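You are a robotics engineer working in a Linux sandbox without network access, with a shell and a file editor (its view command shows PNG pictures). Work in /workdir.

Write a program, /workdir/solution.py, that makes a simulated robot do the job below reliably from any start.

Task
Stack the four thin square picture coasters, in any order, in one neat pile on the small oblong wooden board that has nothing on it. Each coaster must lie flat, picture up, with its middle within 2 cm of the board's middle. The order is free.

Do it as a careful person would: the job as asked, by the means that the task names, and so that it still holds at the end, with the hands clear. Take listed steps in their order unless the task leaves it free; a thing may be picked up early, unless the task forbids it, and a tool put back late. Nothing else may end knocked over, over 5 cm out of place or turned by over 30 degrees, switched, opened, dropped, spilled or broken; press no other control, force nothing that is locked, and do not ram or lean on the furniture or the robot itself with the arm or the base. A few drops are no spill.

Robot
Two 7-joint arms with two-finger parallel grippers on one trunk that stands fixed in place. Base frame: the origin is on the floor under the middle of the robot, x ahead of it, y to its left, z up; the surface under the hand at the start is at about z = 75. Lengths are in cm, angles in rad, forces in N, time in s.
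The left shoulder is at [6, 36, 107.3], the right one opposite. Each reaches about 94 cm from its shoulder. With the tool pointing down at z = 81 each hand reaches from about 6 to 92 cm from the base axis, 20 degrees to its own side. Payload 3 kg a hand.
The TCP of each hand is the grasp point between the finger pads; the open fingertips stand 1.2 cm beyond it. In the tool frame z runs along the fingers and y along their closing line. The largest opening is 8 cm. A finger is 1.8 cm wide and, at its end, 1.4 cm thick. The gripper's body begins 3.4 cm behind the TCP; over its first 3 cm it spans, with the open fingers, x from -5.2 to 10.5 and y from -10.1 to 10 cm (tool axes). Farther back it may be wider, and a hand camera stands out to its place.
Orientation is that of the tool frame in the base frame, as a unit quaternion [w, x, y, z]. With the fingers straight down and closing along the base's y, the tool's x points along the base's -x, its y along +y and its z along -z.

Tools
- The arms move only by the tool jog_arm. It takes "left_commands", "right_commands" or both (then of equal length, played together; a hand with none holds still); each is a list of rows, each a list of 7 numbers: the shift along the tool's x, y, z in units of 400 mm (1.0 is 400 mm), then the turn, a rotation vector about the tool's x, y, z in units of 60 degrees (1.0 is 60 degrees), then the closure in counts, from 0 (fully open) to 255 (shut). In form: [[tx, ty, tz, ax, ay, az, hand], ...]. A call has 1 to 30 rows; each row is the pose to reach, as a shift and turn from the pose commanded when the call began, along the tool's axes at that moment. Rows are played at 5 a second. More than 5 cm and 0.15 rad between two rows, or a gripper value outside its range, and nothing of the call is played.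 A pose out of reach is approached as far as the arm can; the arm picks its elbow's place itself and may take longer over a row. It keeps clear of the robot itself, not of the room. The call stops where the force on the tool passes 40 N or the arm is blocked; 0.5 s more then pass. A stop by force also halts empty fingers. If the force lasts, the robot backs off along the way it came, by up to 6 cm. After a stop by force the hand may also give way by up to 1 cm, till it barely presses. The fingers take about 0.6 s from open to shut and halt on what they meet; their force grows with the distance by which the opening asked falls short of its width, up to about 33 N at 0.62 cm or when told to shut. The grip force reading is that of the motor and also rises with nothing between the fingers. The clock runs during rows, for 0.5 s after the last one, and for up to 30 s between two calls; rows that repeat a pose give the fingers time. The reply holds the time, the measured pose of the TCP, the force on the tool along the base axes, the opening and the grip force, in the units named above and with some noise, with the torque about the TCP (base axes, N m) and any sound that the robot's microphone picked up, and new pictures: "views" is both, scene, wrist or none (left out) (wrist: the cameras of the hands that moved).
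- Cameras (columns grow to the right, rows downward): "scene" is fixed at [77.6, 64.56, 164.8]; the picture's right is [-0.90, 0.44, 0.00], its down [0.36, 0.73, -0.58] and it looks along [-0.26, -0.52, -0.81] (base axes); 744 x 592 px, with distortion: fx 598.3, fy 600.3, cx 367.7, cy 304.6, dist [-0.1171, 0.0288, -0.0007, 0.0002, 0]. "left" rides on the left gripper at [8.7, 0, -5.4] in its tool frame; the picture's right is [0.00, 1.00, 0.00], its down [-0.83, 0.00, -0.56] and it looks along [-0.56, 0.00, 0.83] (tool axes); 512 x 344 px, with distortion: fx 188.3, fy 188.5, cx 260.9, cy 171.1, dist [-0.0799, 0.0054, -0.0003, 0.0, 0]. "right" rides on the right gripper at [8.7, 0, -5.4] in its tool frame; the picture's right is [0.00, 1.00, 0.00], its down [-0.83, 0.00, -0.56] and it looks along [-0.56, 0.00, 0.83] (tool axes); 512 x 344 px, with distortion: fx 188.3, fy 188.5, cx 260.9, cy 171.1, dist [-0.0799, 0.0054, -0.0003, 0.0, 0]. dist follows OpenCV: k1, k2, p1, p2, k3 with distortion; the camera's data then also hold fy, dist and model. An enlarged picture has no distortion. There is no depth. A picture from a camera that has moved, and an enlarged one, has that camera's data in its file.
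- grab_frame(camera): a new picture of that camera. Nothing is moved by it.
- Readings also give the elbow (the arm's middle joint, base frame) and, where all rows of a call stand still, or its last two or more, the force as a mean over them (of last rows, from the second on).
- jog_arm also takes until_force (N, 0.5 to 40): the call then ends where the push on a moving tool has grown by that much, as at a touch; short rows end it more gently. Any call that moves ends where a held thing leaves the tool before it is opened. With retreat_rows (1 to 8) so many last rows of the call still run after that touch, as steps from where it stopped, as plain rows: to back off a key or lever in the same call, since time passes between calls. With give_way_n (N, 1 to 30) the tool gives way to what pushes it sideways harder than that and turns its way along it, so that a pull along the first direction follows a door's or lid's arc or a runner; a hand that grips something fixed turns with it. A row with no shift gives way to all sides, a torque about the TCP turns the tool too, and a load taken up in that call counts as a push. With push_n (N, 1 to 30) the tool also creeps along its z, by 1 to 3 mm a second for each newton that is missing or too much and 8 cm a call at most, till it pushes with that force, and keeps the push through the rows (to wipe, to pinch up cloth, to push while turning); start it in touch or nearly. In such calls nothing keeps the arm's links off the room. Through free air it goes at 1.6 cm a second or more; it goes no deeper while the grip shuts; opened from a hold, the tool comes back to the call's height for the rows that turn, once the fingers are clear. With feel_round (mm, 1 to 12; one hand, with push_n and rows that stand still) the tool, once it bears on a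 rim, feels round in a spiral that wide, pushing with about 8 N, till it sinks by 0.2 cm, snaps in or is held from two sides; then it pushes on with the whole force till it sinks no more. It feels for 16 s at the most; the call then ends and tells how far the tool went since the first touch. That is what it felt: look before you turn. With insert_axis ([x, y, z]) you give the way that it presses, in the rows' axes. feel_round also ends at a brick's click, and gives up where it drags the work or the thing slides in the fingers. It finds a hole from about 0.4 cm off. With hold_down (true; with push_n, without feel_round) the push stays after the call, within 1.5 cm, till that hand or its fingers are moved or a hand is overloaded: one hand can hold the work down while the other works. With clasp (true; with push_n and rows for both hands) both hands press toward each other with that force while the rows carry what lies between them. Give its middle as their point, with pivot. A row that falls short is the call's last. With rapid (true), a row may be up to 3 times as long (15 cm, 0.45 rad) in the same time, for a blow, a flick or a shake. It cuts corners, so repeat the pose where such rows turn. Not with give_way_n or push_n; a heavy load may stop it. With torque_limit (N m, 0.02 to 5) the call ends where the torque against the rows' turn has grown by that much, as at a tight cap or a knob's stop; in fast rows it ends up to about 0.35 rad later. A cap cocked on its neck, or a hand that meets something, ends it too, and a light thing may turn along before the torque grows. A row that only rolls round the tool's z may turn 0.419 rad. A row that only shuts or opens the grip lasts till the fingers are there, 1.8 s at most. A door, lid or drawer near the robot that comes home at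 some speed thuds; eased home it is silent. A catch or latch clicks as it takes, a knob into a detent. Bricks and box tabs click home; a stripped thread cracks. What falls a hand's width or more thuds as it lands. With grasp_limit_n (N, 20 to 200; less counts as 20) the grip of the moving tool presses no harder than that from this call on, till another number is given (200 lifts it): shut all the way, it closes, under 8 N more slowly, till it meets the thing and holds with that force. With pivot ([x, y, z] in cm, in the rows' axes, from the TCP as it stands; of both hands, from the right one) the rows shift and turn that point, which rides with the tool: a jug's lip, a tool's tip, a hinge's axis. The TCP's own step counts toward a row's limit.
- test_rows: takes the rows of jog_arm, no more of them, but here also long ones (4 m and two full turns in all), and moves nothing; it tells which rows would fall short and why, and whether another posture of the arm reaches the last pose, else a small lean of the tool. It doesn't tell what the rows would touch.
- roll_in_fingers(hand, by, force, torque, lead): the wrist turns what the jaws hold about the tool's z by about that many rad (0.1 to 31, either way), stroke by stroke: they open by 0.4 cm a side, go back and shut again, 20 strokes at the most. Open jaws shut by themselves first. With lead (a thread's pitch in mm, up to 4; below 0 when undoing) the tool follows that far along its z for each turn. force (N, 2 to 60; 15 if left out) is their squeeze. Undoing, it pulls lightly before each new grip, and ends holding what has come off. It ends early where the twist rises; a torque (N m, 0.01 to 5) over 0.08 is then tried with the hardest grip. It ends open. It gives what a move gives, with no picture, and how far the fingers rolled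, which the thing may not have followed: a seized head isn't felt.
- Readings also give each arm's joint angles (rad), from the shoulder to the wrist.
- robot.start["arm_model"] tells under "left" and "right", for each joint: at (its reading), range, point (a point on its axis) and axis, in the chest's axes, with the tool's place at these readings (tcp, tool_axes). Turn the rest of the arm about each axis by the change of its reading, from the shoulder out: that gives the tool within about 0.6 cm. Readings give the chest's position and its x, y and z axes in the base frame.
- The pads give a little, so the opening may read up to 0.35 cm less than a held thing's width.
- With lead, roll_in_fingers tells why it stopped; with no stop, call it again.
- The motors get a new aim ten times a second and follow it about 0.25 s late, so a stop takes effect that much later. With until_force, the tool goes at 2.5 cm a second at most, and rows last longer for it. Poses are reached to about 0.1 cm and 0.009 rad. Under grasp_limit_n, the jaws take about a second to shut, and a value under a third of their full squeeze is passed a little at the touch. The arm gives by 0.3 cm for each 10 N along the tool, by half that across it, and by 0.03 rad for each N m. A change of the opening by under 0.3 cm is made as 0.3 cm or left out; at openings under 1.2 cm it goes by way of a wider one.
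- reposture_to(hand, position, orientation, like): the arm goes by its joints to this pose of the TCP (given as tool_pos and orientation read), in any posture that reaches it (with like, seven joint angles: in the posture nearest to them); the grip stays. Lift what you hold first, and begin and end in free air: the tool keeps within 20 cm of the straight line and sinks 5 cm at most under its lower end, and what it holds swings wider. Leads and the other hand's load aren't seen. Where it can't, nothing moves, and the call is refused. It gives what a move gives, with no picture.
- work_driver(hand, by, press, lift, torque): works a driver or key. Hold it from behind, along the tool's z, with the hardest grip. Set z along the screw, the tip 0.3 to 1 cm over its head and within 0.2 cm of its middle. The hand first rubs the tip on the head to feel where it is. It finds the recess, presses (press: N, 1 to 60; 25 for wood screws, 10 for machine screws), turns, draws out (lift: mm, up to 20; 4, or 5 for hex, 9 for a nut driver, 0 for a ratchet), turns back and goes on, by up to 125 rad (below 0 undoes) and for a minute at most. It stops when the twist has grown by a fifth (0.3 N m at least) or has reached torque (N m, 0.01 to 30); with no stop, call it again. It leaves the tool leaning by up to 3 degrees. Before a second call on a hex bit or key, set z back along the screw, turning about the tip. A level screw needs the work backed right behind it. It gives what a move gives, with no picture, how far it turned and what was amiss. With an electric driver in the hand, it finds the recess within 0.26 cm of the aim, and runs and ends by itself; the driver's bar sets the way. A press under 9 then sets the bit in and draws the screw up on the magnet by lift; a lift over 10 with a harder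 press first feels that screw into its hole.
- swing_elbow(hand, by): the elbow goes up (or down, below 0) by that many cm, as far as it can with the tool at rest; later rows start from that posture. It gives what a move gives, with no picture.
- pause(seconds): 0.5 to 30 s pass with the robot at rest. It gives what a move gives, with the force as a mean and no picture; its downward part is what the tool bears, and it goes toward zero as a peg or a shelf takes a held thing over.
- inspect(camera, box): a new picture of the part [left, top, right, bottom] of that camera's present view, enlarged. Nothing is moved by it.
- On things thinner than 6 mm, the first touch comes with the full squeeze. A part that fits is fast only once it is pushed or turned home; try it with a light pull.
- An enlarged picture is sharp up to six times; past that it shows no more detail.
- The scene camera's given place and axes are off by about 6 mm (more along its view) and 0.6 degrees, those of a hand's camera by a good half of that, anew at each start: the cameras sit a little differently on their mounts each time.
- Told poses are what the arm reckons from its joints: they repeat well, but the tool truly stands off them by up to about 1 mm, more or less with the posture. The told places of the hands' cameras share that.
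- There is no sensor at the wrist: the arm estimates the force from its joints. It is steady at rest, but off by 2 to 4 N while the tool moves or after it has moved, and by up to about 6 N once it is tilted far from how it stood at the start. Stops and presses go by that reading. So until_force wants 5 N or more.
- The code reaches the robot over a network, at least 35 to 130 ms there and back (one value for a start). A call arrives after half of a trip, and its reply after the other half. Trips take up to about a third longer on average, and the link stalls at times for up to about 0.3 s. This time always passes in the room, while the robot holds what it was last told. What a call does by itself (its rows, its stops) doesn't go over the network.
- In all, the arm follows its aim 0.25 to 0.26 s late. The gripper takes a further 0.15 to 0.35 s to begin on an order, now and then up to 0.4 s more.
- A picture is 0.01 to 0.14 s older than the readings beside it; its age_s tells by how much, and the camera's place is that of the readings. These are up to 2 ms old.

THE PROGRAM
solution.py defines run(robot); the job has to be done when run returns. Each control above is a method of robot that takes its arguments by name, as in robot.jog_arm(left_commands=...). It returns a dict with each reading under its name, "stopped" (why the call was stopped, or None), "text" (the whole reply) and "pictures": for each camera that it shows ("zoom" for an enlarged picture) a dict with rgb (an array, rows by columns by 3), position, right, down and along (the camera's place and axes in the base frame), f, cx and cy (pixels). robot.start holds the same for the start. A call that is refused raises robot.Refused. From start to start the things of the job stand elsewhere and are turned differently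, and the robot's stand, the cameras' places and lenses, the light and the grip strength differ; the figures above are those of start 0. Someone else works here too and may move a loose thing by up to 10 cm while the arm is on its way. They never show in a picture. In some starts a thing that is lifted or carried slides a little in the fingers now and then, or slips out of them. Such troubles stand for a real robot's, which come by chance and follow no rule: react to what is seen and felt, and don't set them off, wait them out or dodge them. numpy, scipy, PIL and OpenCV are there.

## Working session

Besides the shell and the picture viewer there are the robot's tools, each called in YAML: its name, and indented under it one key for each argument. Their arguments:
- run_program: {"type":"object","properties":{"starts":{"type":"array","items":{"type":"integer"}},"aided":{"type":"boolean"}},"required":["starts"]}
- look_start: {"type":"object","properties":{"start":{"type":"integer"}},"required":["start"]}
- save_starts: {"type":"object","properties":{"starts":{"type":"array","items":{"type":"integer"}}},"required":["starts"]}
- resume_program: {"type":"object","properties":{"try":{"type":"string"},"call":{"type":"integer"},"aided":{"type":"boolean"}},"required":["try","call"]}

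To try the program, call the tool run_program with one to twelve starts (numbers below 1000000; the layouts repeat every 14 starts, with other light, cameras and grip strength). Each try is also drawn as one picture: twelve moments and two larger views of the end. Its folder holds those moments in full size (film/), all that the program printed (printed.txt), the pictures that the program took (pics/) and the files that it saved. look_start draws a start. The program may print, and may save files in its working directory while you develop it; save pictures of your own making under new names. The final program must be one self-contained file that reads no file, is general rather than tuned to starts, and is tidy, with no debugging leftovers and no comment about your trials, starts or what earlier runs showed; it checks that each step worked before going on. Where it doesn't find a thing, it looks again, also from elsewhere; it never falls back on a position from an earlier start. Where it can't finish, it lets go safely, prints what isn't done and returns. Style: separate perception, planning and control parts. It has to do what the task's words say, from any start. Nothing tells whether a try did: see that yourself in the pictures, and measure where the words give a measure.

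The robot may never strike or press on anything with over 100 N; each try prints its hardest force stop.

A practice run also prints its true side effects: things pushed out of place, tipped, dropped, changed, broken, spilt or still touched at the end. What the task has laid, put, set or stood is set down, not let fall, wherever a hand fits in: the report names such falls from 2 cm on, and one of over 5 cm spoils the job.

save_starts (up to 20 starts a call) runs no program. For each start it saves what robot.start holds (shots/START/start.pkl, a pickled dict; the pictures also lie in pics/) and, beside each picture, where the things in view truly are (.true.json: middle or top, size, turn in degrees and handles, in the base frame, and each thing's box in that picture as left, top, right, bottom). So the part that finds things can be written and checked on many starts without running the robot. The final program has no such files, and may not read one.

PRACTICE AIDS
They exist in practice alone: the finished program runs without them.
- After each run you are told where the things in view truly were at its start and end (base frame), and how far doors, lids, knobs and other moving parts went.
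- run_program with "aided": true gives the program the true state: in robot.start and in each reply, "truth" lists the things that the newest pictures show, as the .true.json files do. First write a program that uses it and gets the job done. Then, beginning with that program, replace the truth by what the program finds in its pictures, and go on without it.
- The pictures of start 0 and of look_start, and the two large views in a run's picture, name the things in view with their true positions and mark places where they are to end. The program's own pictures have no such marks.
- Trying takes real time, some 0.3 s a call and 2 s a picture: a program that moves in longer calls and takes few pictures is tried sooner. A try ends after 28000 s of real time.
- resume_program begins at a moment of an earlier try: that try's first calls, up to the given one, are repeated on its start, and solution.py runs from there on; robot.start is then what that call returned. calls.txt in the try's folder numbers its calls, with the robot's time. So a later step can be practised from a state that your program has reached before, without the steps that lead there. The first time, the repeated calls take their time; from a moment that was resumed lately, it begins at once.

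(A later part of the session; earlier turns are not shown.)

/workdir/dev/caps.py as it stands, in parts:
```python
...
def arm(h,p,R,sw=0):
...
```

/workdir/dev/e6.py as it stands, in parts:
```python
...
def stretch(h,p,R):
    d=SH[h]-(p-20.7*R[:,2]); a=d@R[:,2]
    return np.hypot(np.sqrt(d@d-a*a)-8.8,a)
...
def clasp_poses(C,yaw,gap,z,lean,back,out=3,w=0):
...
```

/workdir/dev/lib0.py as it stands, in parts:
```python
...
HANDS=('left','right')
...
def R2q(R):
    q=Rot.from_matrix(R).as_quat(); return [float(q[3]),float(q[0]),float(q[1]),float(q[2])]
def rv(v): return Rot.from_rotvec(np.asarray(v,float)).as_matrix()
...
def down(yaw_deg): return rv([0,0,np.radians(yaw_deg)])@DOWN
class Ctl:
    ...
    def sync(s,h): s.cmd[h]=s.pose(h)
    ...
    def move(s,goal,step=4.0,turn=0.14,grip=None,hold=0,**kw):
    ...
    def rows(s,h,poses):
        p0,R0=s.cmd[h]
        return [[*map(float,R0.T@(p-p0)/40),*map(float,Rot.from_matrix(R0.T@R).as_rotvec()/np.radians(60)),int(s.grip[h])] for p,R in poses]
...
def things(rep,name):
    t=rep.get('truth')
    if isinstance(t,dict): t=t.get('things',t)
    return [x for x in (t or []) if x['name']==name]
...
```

```bash
cd /workdir; cat runs/008_*/log.txt
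```

```text
0 (55, 0, 0, 0) []
0 (55, 0, 0, -30) []
0 (55, 0, 0, 30) []
0 (55, 0, 0, -50) []
0 (55, 20, 0, 0) []
0 (55, 20, 0, -30) []
0 (55, 20, 0, 30) []
0 (55, 20, 0, -50) []
0 (55, -20, 0, 0) []
0 (55, -20, 0, -30) []
0 (55, -20, 0, 30) []
0 (55, -20, 0, -50) []
0 (70, 0, 0, 0) []
0 (70, 0, 0, -30) [('l', [-3.5, -3.75, -4.0, -4.25, -4.5], 'shoulder)')]
0 (70, 0, 0, 30) [('r', [-3.5, -3.75, -4.0, -4.25, -4.5], 'shoulder)')]
0 (70, 0, 0, -50) []
0 (70, 0, 15, 0) []
0 (70, 0, 15, -30) []
0 (70, 0, 15, 30) []
0 (70, 0, 15, -50) []
0 (84, 4, 15, 0) [('l', [-2.25, -2.5, -2.75, -3.0, -3.25, -3.5], 'shoulder)')]
0 (84, 4, 15, -30) [('r', [-2.0, -2.25, -2.5, -2.75, -3.0, -3.25], 'stretched')]
0 (84, 4, 15, 30) [('r', [6.0, 3.0, 2.0, 1.5, 1.25, 1.0], 'stretched')]
0 (84, 4, 15, -50) [('l', [6.0, 3.0, 2.0, 1.5, 1.25, 1.0], 'stretched'), ('r', [2.0, 1.5, 0.0, -0.25, -0.5, -0.75], 'other arm')]
J (58, 0, 0, 0, 5) 7.2 [23.01, 29.41, 134.41] [22.72, -28.81, 134.4] None False
J (58, 0, 0, 0, 1) 8.7 [24.88, 30.21, 133.3] [23.42, -27.39, 133.61] None False
J (58, 0, 0, 0, -0.4) 10.2 [27.99, 34.71, 131.4] [23.6, -26.9, 133.29] None False
J (58, 0, 0, -40, 5) 12.9 [31.72, 36.89, 127.4] [18.59, -28.4, 136.5] None False
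J (58, 0, 0, -40, 1) 13.8 [31.21, 35.79, 128.1] [20.59, -26.89, 134.99] None False
J (58, 0, 0, -40, -0.4) 14.6 [31.09, 35.3, 128.2] [21.39, -26.29, 134.42] None False
J (58, 0, 0, 40, 5) 18.2 [21.62, 33.4, 135.91] [27.9, -28.3, 130.31] None False
J (58, 0, 0, 40, 1) 19.2 [23.7, 32.9, 134.59] [26.9, -27.39, 130.88] None True
J (58, 0, 0, 40, -0.4) 20.4 [24.4, 32.7, 134.1] [27.71, -29.29, 130.81] None True
J (58, -20, 0, 0, 5) 23.8 [31.5, 27.31, 125.71] [20.5, -36.11, 136.61] None False
J (58, -20, 0, 0, 1) 24.7 [31.9, 24.61, 123.6] [20.9, -35.2, 136.39] None False
J (58, -20, 0, 0, -0.4) 25.8 [33.4, 25.0, 121.4] [21.0, -34.9, 136.3] None False
3 (55, 0, 0, 0) []
3 (55, 0, 0, -30) []
3 (55, 0, 0, 30) []
3 (55, 0, 0, -50) []
3 (55, 20, 0, 0) []
3 (55, 20, 0, -30) []
3 (55, 20, 0, 30) []
3 (55, 20, 0, -50) []
3 (55, -20, 0, 0) []
3 (55, -20, 0, -30) []
3 (55, -20, 0, 30) []
3 (55, -20, 0, -50) []
3 (70, 0, 0, 0) []
3 (70, 0, 0, -30) [('l', [-4.5], 'shoulder)')]
3 (70, 0, 0, 30) []
3 (70, 0, 0, -50) []
3 (70, 0, 15, 0) []
3 (70, 0, 15, -30) []
3 (70, 0, 15, 30) []
3 (70, 0, 15, -50) []
3 (84, 4, 15, 0) [('l', [-3.0, -3.25, -3.5, -3.75, -4.0, -4.25], 'shoulder)')]
3 (84, 4, 15, -30) [('r', [-3.0, -3.25, -3.5, -3.75, -4.0, -4.25], 'stretched')]
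3 (84, 4, 15, 30) [('r', [6.0, 3.0, 2.0, 1.5, 1.25, 1.0], 'stretched')]
3 (84, 4, 15, -50) [('l', [6.0, 3.0, 2.0, 1.5, 1.25, 1.0], 'stretched'), ('r', [-1.0, -1.25, -1.5, -1.75, -2.0, -2.25], 'stretched')]
J (58, 0, 0, 0, 5) 8.4 [22.71, 29.08, 134.5] [23.19, -30.01, 134.41] None False
J (58, 0, 0, 0, 1) 9.9 [24.4, 29.61, 133.48] [24.01, -28.71, 133.6] None False
J (58, 0, 0, 0, -0.4) 11.3 [26.9, 33.0, 132.22] [24.19, -28.2, 133.3] None False
J (58, 0, 0, -40, 5) 14.1 [31.0, 35.4, 128.29] [19.0, -29.1, 136.5] None False
J (58, 0, 0, -40, 1) 15.1 [30.39, 34.3, 128.9] [21.1, -27.81, 134.99] None False
J (58, 0, 0, -40, -0.4) 16.0 [30.31, 33.91, 129.01] [21.79, -27.29, 134.51] None False
J (58, 0, 0, 40, 5) 19.8 [20.6, 31.99, 136.2] [28.73, -30.3, 130.1] None False
J (58, 0, 0, 40, 1) 20.8 [23.29, 31.2, 134.51] [27.6, -29.01, 130.81] None False
J (58, 0, 0, 40, -0.4) 22.0 [23.41, 31.1, 134.5] [28.01, -29.92, 130.61] None True
J (58, -20, 0, 0, 5) 25.2 [30.59, 26.3, 126.5] [20.59, -36.49, 136.5] None False
J (58, -20, 0, 0, 1) 26.2 [31.0, 23.81, 124.5] [21.01, -35.6, 136.3] None False
J (58, -20, 0, 0, -0.4) 27.4 [32.4, 24.31, 122.51] [21.22, -35.3, 136.22] None False
6 (55, 0, 0, 0) []
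6 (55, 0, 0, -30) []
6 (55, 0, 0, 30) []
6 (55, 0, 0, -50) []
6 (55, 20, 0, 0) []
6 (55, 20, 0, -30) []
6 (55, 20, 0, 30) []
6 (55, 20, 0, -50) []
6 (55, -20, 0, 0) []
6 (55, -20, 0, -30) []
6 (55, -20, 0, 30) []
6 (55, -20, 0, -50) []
6 (70, 0, 0, 0) []
6 (70, 0, 0, -30) []
6 (70, 0, 0, 30) []
6 (70, 0, 0, -50) []
6 (70, 0, 15, 0) []
6 (70, 0, 15, -30) []
6 (70, 0, 15, 30) []
6 (70, 0, 15, -50) []
6 (84, 4, 15, 0) [('l', [-4.0, -4.25, -4.5], 'shoulder)')]
6 (84, 4, 15, -30) [('r', [-4.0, -4.25, -4.5], 'stretched')]
6 (84, 4, 15, 30) [('r', [6.0, 3.0, 2.0, 1.5, 1.25, 1.0], 'stretched')]
6 (84, 4, 15, -50) [('l', [6.0, 3.0, 2.0, 1.5, 1.25, 1.0], 'stretched'), ('r', [-2.0, -2.25, -2.5, -2.75, -3.0, -3.25], 'stretched')]
J (58, 0, 0, 0, 5) 6.5 [22.39, 28.9, 134.61] [22.99, -30.0, 134.6] None False
J (58, 0, 0, 0, 1) 7.5 [23.1, 27.6, 133.8] [23.71, -28.71, 133.69] None False
J (58, 0, 0, 0, -0.4) 9.1 [25.9, 31.71, 132.9] [24.01, -28.21, 133.49] None False
J (58, 0, 0, -40, 5) 11.6 [30.39, 33.9, 128.9] [18.52, -29.1, 136.69] None False
J (58, 0, 0, -40, 1) 12.5 [29.68, 32.89, 129.6] [20.61, -27.69, 135.31] None False
J (58, 0, 0, -40, -0.4) 13.3 [29.5, 32.5, 129.7] [21.3, -27.19, 134.8] None False
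J (58, 0, 0, 40, 5) 16.8 [19.6, 31.08, 136.61] [28.7, -29.8, 129.99] None False
J (58, 0, 0, 40, 1) 17.7 [22.11, 30.11, 135.08] [27.7, -28.89, 130.6] None False
J (58, 0, 0, 40, -0.4) 18.8 [22.89, 29.8, 134.51] [27.91, -29.5, 130.6] None False
J (58, -20, 0, 0, 5) 22.0 [29.2, 25.5, 127.71] [20.51, -36.3, 136.61] None False
J (58, -20, 0, 0, 1) 22.9 [29.71, 23.18, 125.78] [20.92, -35.41, 136.31] None False
J (58, -20, 0, 0, -0.4) 23.7 [29.8, 22.4, 125.03] [21.0, -35.09, 136.31] None False
9 (55, 0, 0, 0) []
9 (55, 0, 0, -30) []
9 (55, 0, 0, 30) []
9 (55, 0, 0, -50) []
9 (55, 20, 0, 0) []
9 (55, 20, 0, -30) []
9 (55, 20, 0, 30) []
9 (55, 20, 0, -50) []
9 (55, -20, 0, 0) []
9 (55, -20, 0, -30) []
9 (55, -20, 0, 30) []
9 (55, -20, 0, -50) []
9 (70, 0, 0, 0) []
9 (70, 0, 0, -30) []
9 (70, 0, 0, 30) []
9 (70, 0, 0, -50) []
9 (70, 0, 15, 0) []
9 (70, 0, 15, -30) []
9 (70, 0, 15, 30) []
9 (70, 0, 15, -50) []
9 (84, 4, 15, 0) []
9 (84, 4, 15, -30) []
9 (84, 4, 15, 30) [('r', [6.0, 3.0, 2.0, 1.5, 1.25, 1.0], 'stretched')]
9 (84, 4, 15, -50) [('l', [15.0, 6.0, 3.0, 2.0, 1.5, 1.25], 'stretched'), ('r', [-3.0, -3.25, -3.5, -3.75, -4.0, -4.25], 'stretched')]
J (58, 0, 0, 0, 5) 9.1 [22.51, 29.52, 134.68] [22.9, -30.6, 134.7] None False
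J (58, 0, 0, 0, 1) 10.3 [23.11, 28.2, 134.0] [23.69, -29.3, 133.91] None False
J (58, 0, 0, 0, -0.4) 11.7 [24.7, 30.32, 133.41] [24.0, -28.8, 133.6] None False
J (58, 0, 0, -40, 5) 15.1 [29.9, 32.2, 129.29] [18.28, -29.39, 136.9] None False
J (58, 0, 0, -40, 1) 16.1 [28.99, 31.28, 130.0] [20.39, -28.01, 135.49] None False
J (58, 0, 0, -40, -0.4) 16.9 [28.8, 30.92, 130.1] [21.09, -27.51, 134.99] None False
J (58, 0, 0, 40, 5) 20.6 [18.81, 30.2, 136.79] [29.01, -30.4, 129.8] None False
J (58, 0, 0, 40, 1) 21.6 [21.1, 29.01, 135.41] [28.1, -29.51, 130.51] None False
J (58, 0, 0, 40, -0.4) 22.4 [21.8, 28.61, 134.89] [27.8, -29.2, 130.58] None False
J (58, -20, 0, 0, 5) 26.4 [28.21, 24.71, 128.41] [20.6, -36.21, 136.5] None False
J (58, -20, 0, 0, 1) 28.2 [28.69, 22.59, 126.52] [20.81, -35.29, 136.38] None False
J (58, -20, 0, 0, -0.4) 29.0 [28.91, 21.82, 125.8] [20.9, -34.99, 136.3] None False
```

```bash
cd /workdir; python3 - <<'E'
import glob,cv2,json,numpy as np
fs=[]
for d in sorted(glob.glob('runs/007_*')):
    f=sorted(glob.glob(d+'/pics/*_scene.png'))
    if len(f)>5: fs.append((abs(json.load(open(f[-2][:-3]+'json'))['position'][1]),f[-2]))
fs.sort(); print(fs)
ims=[cv2.imread(f) for _,f in fs[:4]]
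cv2.imwrite('my/m.png',np.vstack([np.hstack(ims[:2]),np.hstack(ims[2:])]))
E
```

```text
[(13.69, 'runs/007_start33/pics/024_scene.png'), (17.37, 'runs/007_start38/pics/024_scene.png'), (25.91, 'runs/007_start29/pics/027_scene.png'), (30.76, 'runs/007_start34/pics/024_scene.png'), (42.62, 'runs/007_start32/pics/024_scene.png'), (49.32, 'runs/007_start28/pics/026_scene.png'), (53.48, 'runs/007_start31/pics/026_scene.png'), (58.73, 'runs/007_start37/pics/024_scene.png'), (59.67, 'runs/007_start40/pics/026_scene.png'), (62.31, 'runs/007_start39/pics/024_scene.png'), (73.28, 'runs/007_start50/pics/024_scene.png')]
```

View /workdir/my/m.png

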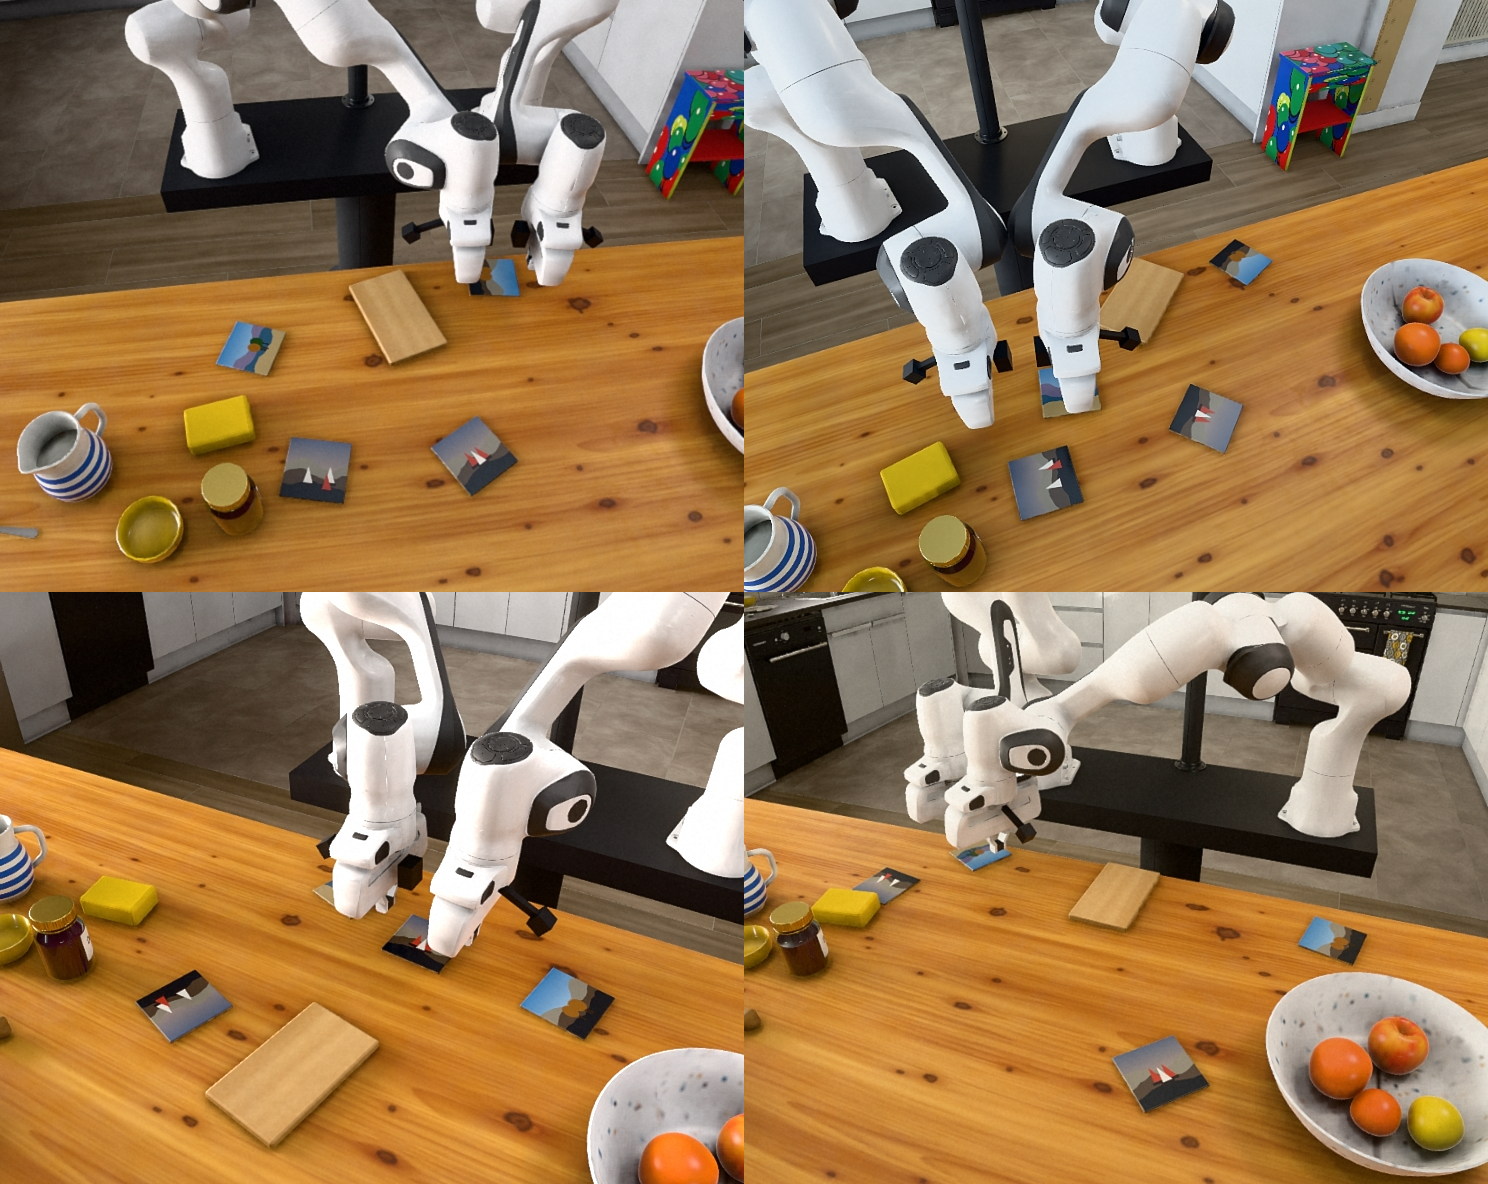

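```bash
cd /workdir; cat > dev/ik.py <<'E'
exec(open('dev/caps.py').read().split("if __name__")[0])
import pickle
from scipy.optimize import least_squares
M=pickle.load(open('shots/0/start.pkl','rb'))['arm_model']['left']
def fk(q):
    R=np.eye(3);t=np.zeros(3);E=None
    for i in range(7):
        p=np.array(M['point'][i]); Ri=rv(np.array(M['axis'][i])*(q[i]-M['at'][i]))
        if i==3: E=R@p+t
        t=R@(p-Ri@p)+t; R=R@Ri
    return R@M['tcp']+t+[0,0,107.3],R@np.array(M['tool_axes']).T,E+[0,0,107.3]
for P in ([60,36,102],[62,30,100]):
  q=np.array([0,0.2,0,2,0,1,-1.5])
  for sw in (0,0.2,0.4,0.5,0.6,0.7,0.8):
    P=np.array(P,float);R=down(-90);E=arm('left',P,R,sw)[2]
    def f(q):
        p,r,e=fk(q); return np.r_[p-P,30*Rot.from_matrix(r.T@R).as_rotvec(),0.05*(e-E)]
    q=least_squares(f,q).x; print(P,sw,q,fk(q)[2])
E
python3 dev/ik.py
```

```text
[ 60.  36. 102.] 0 [ 0.    0.03 -0.    2.17 -0.    0.94 -1.57] [ 15.28  36.   138.61]
[ 60.  36. 102.] 0.2 [-1.37  0.19  1.41  2.16 -0.23  0.96 -1.41] [ 15.4   41.51 138.09]
[ 60.  36. 102.] 0.4 [-1.44  0.37  1.51  2.15 -0.44  1.02 -1.25] [ 15.76  46.78 136.54]
[ 60.  36. 102.] 0.5 [-1.44  0.47  1.54  2.14 -0.54  1.06 -1.19] [ 16.03  49.25 135.41]
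[ 60.  36. 102.] 0.6 [-1.44  0.56  1.57  2.13 -0.64  1.1  -1.12] [ 16.35  51.59 134.07]
[ 60.  36. 102.] 0.7 [-1.44  0.65  1.59  2.12 -0.73  1.16 -1.06] [ 16.73  53.76 132.52]
[ 60.  36. 102.] 0.8 [-1.43  0.75  1.62  2.11 -0.81  1.21 -1.01] [ 17.17  55.75 130.79]
[ 62.  30. 100.] 0 [ 0.11  0.12 -0.    2.11 -0.    0.91 -1.46] [ 18.01  34.71 137.64]
[ 62.  30. 100.] 0.2 [-0.86  0.22  1.    2.1  -0.24  0.93 -1.3 ] [ 18.68  40.09 137.12]
[ 62.  30. 100.] 0.4 [-1.1   0.4   1.29  2.09 -0.46  0.99 -1.15] [ 19.51  45.2  135.57]
[ 62.  30. 100.] 0.5 [-1.15  0.49  1.36  2.08 -0.56  1.03 -1.08] [ 19.98  47.58 134.45]
[ 62.  30. 100.] 0.6 [-1.18  0.58  1.42  2.07 -0.66  1.08 -1.02] [ 20.48  49.82 133.11]
[ 62.  30. 100.] 0.7 [-1.2   0.67  1.46  2.06 -0.75  1.13 -0.96] [ 21.    51.89 131.57]
[ 62.  30. 100.] 0.8 [-1.21  0.76  1.51  2.05 -0.83  1.19 -0.91] [ 21.56  53.78 129.85]
```

```bash
cd /workdir; sed -n '1,/^import json,re/p' dev/e6.py > dev/e8.py; cat >> dev/e8.py <<'E'
def run(robot):
    c=Ctl(robot)
    log=open('log.txt','w')
    def L(*a): print(*a,file=log); log.flush()
    b=things(robot.start,'fruit board')[0]
    lay=int(np.argmin([abs(b['centre'][0]-x)+abs(b['centre'][1]-y) for x,y in [(59.2,4.7),(82.4,-5.8),(70.8,.2),(57.9,7.4)]]))
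    out=5
    SG={'left':1,'right':-1}
    c.move({},grip={'left':255,'right':255})
    def rest():
      for h,s in SG.items():
        c.last=robot.reposture_to(hand=h,position=[60,34*s,102],orientation=R2q(down(-90*s)),like=[-1.35,0.62,1.5,2.1,-0.7,1.12,-1.07]); c.sync(h)
      L('rest',c.last['clock'],c.last['left_elbow'],c.last['right_elbow'],c.last['left_joint angles'],c.last['right_joint angles'])
    rest()
    c.move({h:c.cmd[h] for h in HANDS},views='both')
    def T(seq):
        t=robot.test_rows(**{h+'_commands':c.rows(h,[p[h] for p in seq]) for h in HANDS})['text']
        res=''
        for l in t.split('\n'):
            m=re.match(r'(\w+) hand would fall short: row ([\d, ]+) \(row (\d+): ([^;]*)',l)
            if m: res+=m[1][0]+m[3]+('A' if 'other' in m[4] else 'S' if 'stretch' in m[4] else 'J')
        return res or '.'
    x=(42,52,62,72)[lay]
    for lean in (0,18):
        for y in (32,24,12,0,-12,-24,-32):
            L(x,y,'lean',lean,' '.join('%-7s'%T([clasp_poses([x,y],yaw,4,87,lean,lean*.2,out),clasp_poses([x,y],yaw,1,75.1,lean,lean*.2,out),clasp_poses([x,y],yaw,-0.4,75.1,lean,lean*.2,out)]) for yaw in (-45,-22,0,22,45)))
    B,by=[((83.8,3.8),-37),((83.8,3.8),-20),((84.9,0.3),15),((82.4,-5.8),-11)][lay]
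    for lean in (15,20):
      for A,ay in (((50,-18),20),((48,20),-38),((66,-14),-22)):
        A=np.array(A,float)
        seq=[clasp_poses(A,ay,4,87,lean,3.6,out),clasp_poses(A,ay,1,75.1,lean,3.6,out)]+[clasp_poses(A+(B-A)*k,ay+(by-ay)*k,-0.4,77,lean,3.6,out) for k in np.linspace(0,1,26)]
        L('carry',lean,A,ay,B,by,T(seq),[round(stretch(h,*seq[-1][h]),1) for h in HANDS])
    c.move(clasp_poses(A,ay,4,87,18,3.6,out)); L('hover',c.last['clock'],c.last['left_elbow'],c.last['right_elbow'])
    c.move(clasp_poses(A,ay,-0.4,80,18,3.6,out),step=0.3); L('tight',c.last['clock'],c.last['left_elbow'],c.last['right_elbow'])
    for k in (0.33,0.66,1):
        c.move(clasp_poses(A+(B-A)*k,ay+(by-ay)*k,-0.4,78.5,18,3.6,out),step=0.7,views='both' if k==1 else 'none'); L('carry',c.last['clock'],c.last['left_elbow'],c.last['right_elbow'],'short' in c.last['text'])
    c.move(clasp_poses([72,0],0,6,90,10,3.6,out))
    c.move({h:([60,34*s,102],down(-90*s)) for h,s in SG.items()}); L('back',c.last['clock'],c.last['left_elbow'],c.last['right_elbow'])
    rest()
E
cat dev/lib0.py dev/e8.py > solution.py
```

```text
(no output)
```

run_program:
  starts: [0,1,2,3]
  aided: true

```text
start 0: the program ran to its end; ended at 41 s after 89 calls; force stops 0; side effects: none; picture: runs/009_start0/film.png
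truly, at the start (base frame, cm): coaster middle [56.4, -13.5, 75.2], turned -118.0 degrees; fruit board middle [59.2, 4.7, 75.6], turned -78.0 degrees; coaster middle [54.8, 44.6, 75.2], turned 81.0 degrees; coaster middle [79.6, -17.5, 75.2], turned -94.0 degrees; coaster middle [71.5, 29.9, 75.2], turned -109.0 degrees; table sponge middle [78.5, -37.0, 76.7]; apple middle [82.2, 54.4, 78.9], turned 132.0 degrees; orange middle [88.4, 47.1, 79.2], turned 134.0 degrees
truly, at the end (base frame, cm): coaster middle [56.4, -13.5, 75.2], turned -118.0 degrees; fruit board middle [59.2, 4.7, 75.6], turned -78.0 degrees; coaster middle [54.8, 44.6, 75.2], turned 81.0 degrees; coaster middle [79.6, -17.5, 75.2], turned -94.0 degrees; coaster middle [71.5, 29.9, 75.2], turned -109.0 degrees; table sponge middle [78.5, -37.0, 76.7]; lid middle [92.0, -34.0, 84.9], turned -100.0 degrees; apple middle [82.2, 54.4, 78.9], turned 132.0 degrees; orange middle [88.4, 47.1, 79.2], turned 134.0 degrees; damson jam jar middle [92.0, -34.0, 80.1], turned -100.0 degrees; cream jug middle [82.6, -57.2, 81.0], turned 150.0 degrees; speckled bowl middle [88.2, 52.5, 79.1], turned 90.0 degrees; shell dish middle [94.0, -46.0, 76.5], turned 90.0 degrees

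start 1: the program ran to its end; ended at 45 s after 89 calls; force stops 0; side effects: none; picture: runs/009_start1/film.png
truly, at the start (base frame, cm): coaster middle [48.0, -16.4, 75.2], turned 69.0 degrees; fruit board middle [82.4, -5.8, 75.6], turned -11.0 degrees; coaster middle [56.1, 20.5, 75.2], turned 168.0 degrees; coaster middle [80.2, -24.7, 75.2], turned -20.0 degrees; coaster middle [53.9, -1.4, 75.2], turned 86.0 degrees; table sponge middle [68.5, -47.0, 76.7]; lid middle [82.0, -44.0, 84.9], turned -100.0 degrees; damson jam jar middle [82.0, -44.0, 80.1], turned -100.0 degrees; orange middle [78.3, 37.1, 79.2], turned 134.0 degrees; apple middle [72.2, 44.5, 78.9], turned 132.0 degrees; speckled bowl middle [78.2, 42.5, 79.1], turned 90.0 degrees; clementine middle [82.9, 42.0, 78.2], turned 129.0 degrees; shell dish middle [84.0, -56.0, 76.5], turned 90.0 degrees; walnut middle [96.2, -42.6, 76.3], turned -17.0 degrees
truly, at the end (base frame, cm): coaster middle [48.0, -16.4, 75.2], turned 69.0 degrees; fruit board middle [82.4, -5.8, 75.6], turned -11.0 degrees; coaster middle [56.1, 20.5, 75.2], turned 168.0 degrees; coaster middle [80.2, -24.7, 75.2], turned -20.0 degrees; coaster middle [53.9, -1.4, 75.2], turned 86.0 degrees; apple middle [72.2, 44.5, 78.9], turned 132.0 degrees; lid middle [82.0, -44.0, 84.9], turned -100.0 degrees; orange middle [78.3, 37.1, 79.2], turned 134.0 degrees; table sponge middle [68.5, -47.0, 76.7]; speckled bowl middle [78.2, 42.5, 79.1], turned 90.0 degrees; damson jam jar middle [82.0, -44.0, 80.1], turned -100.0 degrees; clementine middle [82.9, 42.0, 78.2], turned 129.0 degrees; lemon middle [82.8, 48.6, 78.5], turned 124.0 degrees; shell dish middle [84.0, -56.0, 76.5], turned 90.0 degrees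; cream jug middle [72.6, -67.2, 81.0], turned 150.0 degrees

start 2: the program ran to its end; ended at 38 s after 89 calls; force stops 0; side effects: none; picture: runs/009_start2/film.png
truly, at the start (base frame, cm): coaster middle [58.7, -42.4, 75.2], turned 48.0 degrees; fruit board middle [70.8, 0.2, 75.6], turned 151.0 degrees; coaster middle [52.2, 36.6, 75.2], turned -114.0 degrees; coaster middle [52.4, -23.4, 75.2], turned -71.0 degrees; coaster middle [68.6, 17.5, 75.2], turned 7.0 degrees; table sponge middle [78.5, -42.0, 76.7]; lid middle [92.0, -39.0, 84.9], turned -100.0 degrees; damson jam jar middle [92.0, -39.0, 80.1], turned -100.0 degrees
truly, at the end (base frame, cm): coaster middle [58.7, -42.4, 75.2], turned 48.0 degrees; fruit board middle [70.8, 0.2, 75.6], turned 151.0 degrees; coaster middle [52.2, 36.6, 75.2], turned -114.0 degrees; coaster middle [52.4, -23.4, 75.2], turned -71.0 degrees; coaster middle [68.6, 17.5, 75.2], turned 7.0 degrees; table sponge middle [78.5, -42.0, 76.7]; apple middle [82.2, 49.4, 78.9], turned 132.0 degrees; lid middle [92.0, -39.0, 84.9], turned -100.0 degrees; orange middle [88.4, 42.1, 79.2], turned 134.0 degrees; speckled bowl middle [88.2, 47.5, 79.1], turned 90.0 degrees; damson jam jar middle [92.0, -39.0, 80.1], turned -100.0 degrees; cream jug middle [82.6, -62.2, 81.0], turned 150.0 degrees; lemon middle [92.8, 53.6, 78.5], turned 124.0 degrees

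start 3: the program ran to its end; ended at 42 s after 89 calls; force stops 0; side effects: none; picture: runs/009_start3/film.png
truly, at the start (base frame, cm): coaster middle [61.0, -36.3, 75.2], turned -68.0 degrees; fruit board middle [57.9, 7.4, 75.6], turned 20.0 degrees; coaster middle [61.6, 45.1, 75.2], turned -71.0 degrees; coaster middle [62.4, -9.4, 75.2], turned 21.0 degrees; coaster middle [78.5, 6.1, 75.2], turned -4.0 degrees; table sponge middle [78.5, -37.0, 76.7]; lid middle [92.0, -34.0, 84.9], turned -100.0 degrees; damson jam jar middle [92.0, -34.0, 80.1], turned -100.0 degrees
truly, at the end (base frame, cm): coaster middle [61.0, -36.3, 75.2], turned -68.0 degrees; fruit board middle [57.9, 7.4, 75.6], turned 20.0 degrees; coaster middle [61.6, 45.1, 75.2], turned -71.0 degrees; coaster middle [62.4, -9.4, 75.2], turned 21.0 degrees; coaster middle [78.5, 6.1, 75.2], turned -4.0 degrees; table sponge middle [78.5, -37.0, 76.7]; lid middle [92.0, -34.0, 84.9], turned -100.0 degrees; orange middle [88.3, 47.1, 79.2], turned 134.0 degrees; damson jam jar middle [92.0, -34.0, 80.1], turned -100.0 degrees; cream jug middle [82.6, -57.2, 81.0], turned 150.0 degrees; speckled bowl middle [88.2, 52.5, 79.1], turned 90.0 degrees; shell dish middle [94.0, -46.0, 76.5], turned 90.0 degrees
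```

```bash
cd /workdir; cat runs/009_*/log.txt
```

```text
rest 8.9 [17.12, 51.71, 133.68] [17.19, -52.01, 133.49] [-1.398, 0.583, 1.571, 2.122, -0.656, 1.119, -1.072] [-1.396, 0.593, 1.574, 2.121, -0.667, 1.129, -1.065]
42 32 lean 0 .       .       .       .       .      
42 24 lean 0 .       .       .       .       .      
42 12 lean 0 .       .       .       .       .      
42 0 lean 0 .       .       .       .       .      
42 -12 lean 0 .       .       .       .       .      
42 -24 lean 0 .       .       .       .       .      
42 -32 lean 0 .       .       .       .       .      
42 32 lean 18 .       .       l3Ar3A  l1Jr2A  l1Jr3A 
42 24 lean 18 .       l2Ar3A  l3Ar3A  l1Jr2A  l1J    
42 12 lean 18 .       .       l2J     .       .      
42 0 lean 18 .       .       .       .       .      
42 -12 lean 18 .       .       l3Ar3A  .       .      
42 -24 lean 18 r1J     l2Ar1J  l3Ar3A  l3Ar3A  .      
42 -32 lean 18 l3Ar1J  l2Ar1J  l3Ar3A  .       .      
carry 15 [ 50. -18.] 20 (83.8, 3.8) -37 l28Ar28A [np.float64(71.0), np.float64(69.7)]
carry 15 [48. 20.] -38 (83.8, 3.8) -37 l28A [np.float64(71.0), np.float64(69.7)]
carry 15 [ 66. -14.] -22 (83.8, 3.8) -37 r27A [np.float64(71.0), np.float64(69.7)]
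carry 20 [ 50. -18.] 20 (83.8, 3.8) -37 . [np.float64(69.6), np.float64(69.2)]
carry 20 [48. 20.] -38 (83.8, 3.8) -37 . [np.float64(69.6), np.float64(69.2)]
carry 20 [ 66. -14.] -22 (83.8, 3.8) -37 . [np.float64(69.6), np.float64(69.2)]
hover 18.6 [35.5, 35.39, 121.29] [24.18, -44.1, 133.2]
tight 24.8 [36.88, 31.79, 117.01] [30.31, -42.91, 128.0]
carry 28.0 [37.9, 34.49, 114.09] [34.4, -39.39, 123.0] False
carry 31.2 [38.4, 36.12, 111.01] [36.8, -34.3, 117.9] False
carry 34.8 [38.61, 34.72, 105.28] [36.89, -25.81, 110.01] False
back 38.5 [18.41, 57.29, 128.79] [17.51, -53.99, 131.98]
rest 40.6 [17.09, 51.79, 133.61] [17.0, -51.91, 133.6] [-1.4, 0.586, 1.573, 2.124, -0.658, 1.119, -1.072] [-1.403, 0.588, 1.576, 2.129, -0.665, 1.114, -1.065]
rest 8.4 [17.09, 51.71, 133.72] [17.08, -51.69, 133.7] [-1.4, 0.581, 1.571, 2.126, -0.658, 1.115, -1.07] [-1.4, 0.581, 1.573, 2.126, -0.661, 1.115, -1.068]
52 32 lean 0 .       .       .       .       r2S    
52 24 lean 0 .       .       .       .       .      
52 12 lean 0 .       .       .       .       .      
52 0 lean 0 .       .       .       .       .      
52 -12 lean 0 .       .       .       .       .      
52 -24 lean 0 .       .       .       .       .      
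52 -32 lean 0 l2S     .       .       .       .      
52 32 lean 18 .       .       .       .       .      
52 24 lean 18 .       .       .       .       .      
52 12 lean 18 .       .       .       .       .      
52 0 lean 18 .       .       .       .       .      
52 -12 lean 18 .       .       .       .       .      
52 -24 lean 18 .       .       .       .       .      
52 -32 lean 18 .       .       .       .       l3A    
carry 15 [ 50. -18.] 20 (83.8, 3.8) -20 . [np.float64(68.7), np.float64(69.1)]
carry 15 [48. 20.] -38 (83.8, 3.8) -20 . [np.float64(68.7), np.float64(69.1)]
carry 15 [ 66. -14.] -22 (83.8, 3.8) -20 . [np.float64(68.7), np.float64(69.1)]
carry 20 [ 50. -18.] 20 (83.8, 3.8) -20 . [np.float64(67.3), np.float64(68.2)]
carry 20 [48. 20.] -38 (83.8, 3.8) -20 . [np.float64(67.3), np.float64(68.2)]
carry 20 [ 66. -14.] -22 (83.8, 3.8) -20 . [np.float64(67.3), np.float64(68.2)]
hover 22.5 [35.6, 35.6, 121.1] [24.0, -43.79, 133.39]
tight 29.4 [36.79, 31.7, 117.31] [30.21, -43.1, 128.02]
carry 32.7 [37.7, 34.19, 114.9] [34.41, -40.3, 122.8] False
carry 35.7 [38.2, 36.01, 113.0] [36.88, -35.8, 117.81] False
carry 38.9 [38.63, 36.29, 109.79] [37.71, -28.81, 110.62] False
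back 42.8 [16.91, 50.98, 134.1] [17.39, -53.48, 132.41]
rest 44.6 [17.11, 51.6, 133.7] [17.09, -51.7, 133.7] [-1.4, 0.579, 1.571, 2.124, -0.651, 1.115, -1.077] [-1.4, 0.583, 1.573, 2.124, -0.658, 1.121, -1.072]
rest 8.1 [17.09, 51.7, 133.69] [17.01, -51.8, 133.7] [-1.398, 0.583, 1.571, 2.124, -0.66, 1.121, -1.072] [-1.403, 0.585, 1.576, 2.126, -0.661, 1.117, -1.066]
62 32 lean 0 r3S     r3S     r2S     r1S     r1S    
62 24 lean 0 .       .       .       .       r1S    
62 12 lean 0 .       .       .       .       .      
62 0 lean 0 .       .       .       .       .      
62 -12 lean 0 .       .       .       .       .      
62 -24 lean 0 l1S     .       .       .       .      
62 -32 lean 0 l1S     l1S     l2S     l2S     l3S    
62 32 lean 18 r2S     .       .       .       .      
62 24 lean 18 .       .       .       .       .      
62 12 lean 18 .       .       .       .       .      
62 0 lean 18 .       .       .       .       .      
62 -12 lean 18 .       .       .       .       .      
62 -24 lean 18 .       .       .       .       .      
62 -32 lean 18 .       .       .       .       l2S    
carry 15 [ 50. -18.] 20 (84.9, 0.3) 15 . [np.float64(68.3), np.float64(70.5)]
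carry 15 [48. 20.] -38 (84.9, 0.3) 15 . [np.float64(68.3), np.float64(70.5)]
carry 15 [ 66. -14.] -22 (84.9, 0.3) 15 . [np.float64(68.3), np.float64(70.5)]
carry 20 [ 50. -18.] 20 (84.9, 0.3) 15 . [np.float64(67.3), np.float64(69.1)]
carry 20 [48. 20.] -38 (84.9, 0.3) 15 . [np.float64(67.3), np.float64(69.1)]
carry 20 [ 66. -14.] -22 (84.9, 0.3) 15 . [np.float64(67.3), np.float64(69.1)]
hover 15.4 [35.7, 35.6, 120.92] [24.11, -43.78, 133.28]
tight 21.6 [36.9, 31.7, 117.1] [30.3, -43.2, 127.91]
carry 24.5 [37.38, 32.4, 115.61] [34.49, -42.5, 121.9] False
carry 27.6 [37.6, 32.32, 114.51] [37.3, -39.81, 115.9] False
carry 30.8 [38.01, 30.99, 111.8] [38.4, -32.08, 107.8] False
back 35.2 [16.89, 50.89, 134.21] [17.39, -53.1, 132.7]
rest 37.6 [17.11, 51.72, 133.69] [17.1, -51.88, 133.6] [-1.4, 0.583, 1.573, 2.126, -0.66, 1.119, -1.066] [-1.401, 0.592, 1.578, 2.126, -0.672, 1.121, -1.063]
rest 8.7 [17.08, 51.79, 133.71] [17.0, -51.69, 133.69] [-1.401, 0.583, 1.573, 2.128, -0.658, 1.114, -1.068] [-1.403, 0.583, 1.574, 2.128, -0.66, 1.114, -1.073]
72 32 lean 0 r1S     r1S     r1S     r1S     r1S    
72 24 lean 0 r2S     r2S     r1S     r1S     r1S    
72 12 lean 0 .       .       .       .       r1S    
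72 0 lean 0 .       .       .       .       .      
72 -12 lean 0 l1S     .       .       .       l3A    
72 -24 lean 0 l1S     l1S     l1S     l2S     l2S    
72 -32 lean 0 l1S     l1S     l1S     l1S     l1S    
72 32 lean 18 r1S     r1S     r2S     r1S     r1S    
72 24 lean 18 r2S     .       .       .       r1S    
72 12 lean 18 .       .       .       .       .      
72 0 lean 18 .       .       .       .       .      
72 -12 lean 18 .       .       .       .       .      
72 -24 lean 18 l1S     .       .       .       l2S    
72 -32 lean 18 l1S     l1S     l2S     l1S     l1S    
carry 15 [ 50. -18.] 20 (82.4, -5.8) -11 . [np.float64(69.9), np.float64(64.2)]
carry 15 [48. 20.] -38 (82.4, -5.8) -11 . [np.float64(69.9), np.float64(64.2)]
carry 15 [ 66. -14.] -22 (82.4, -5.8) -11 . [np.float64(69.9), np.float64(64.2)]
carry 20 [ 50. -18.] 20 (82.4, -5.8) -11 . [np.float64(68.6), np.float64(63.0)]
carry 20 [48. 20.] -38 (82.4, -5.8) -11 . [np.float64(68.6), np.float64(63.0)]
carry 20 [ 66. -14.] -22 (82.4, -5.8) -11 . [np.float64(68.6), np.float64(63.0)]
hover 22.4 [35.61, 35.6, 121.1] [24.11, -43.81, 133.4]
tight 28.6 [36.81, 31.8, 117.21] [30.29, -43.1, 127.9]
carry 31.2 [37.62, 31.91, 114.38] [33.69, -42.38, 123.49] False
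carry 33.6 [37.99, 31.39, 112.19] [35.92, -40.7, 119.71] False
carry 36.3 [37.99, 29.69, 109.0] [37.8, -37.81, 114.61] False
back 40.1 [16.79, 51.21, 134.09] [17.41, -53.3, 132.51]
rest 41.9 [16.99, 51.2, 133.99] [17.2, -51.79, 133.59] [-1.403, 0.562, 1.567, 2.128, -0.635, 1.105, -1.084] [-1.395, 0.588, 1.569, 2.121, -0.661, 1.124, -1.072]
```

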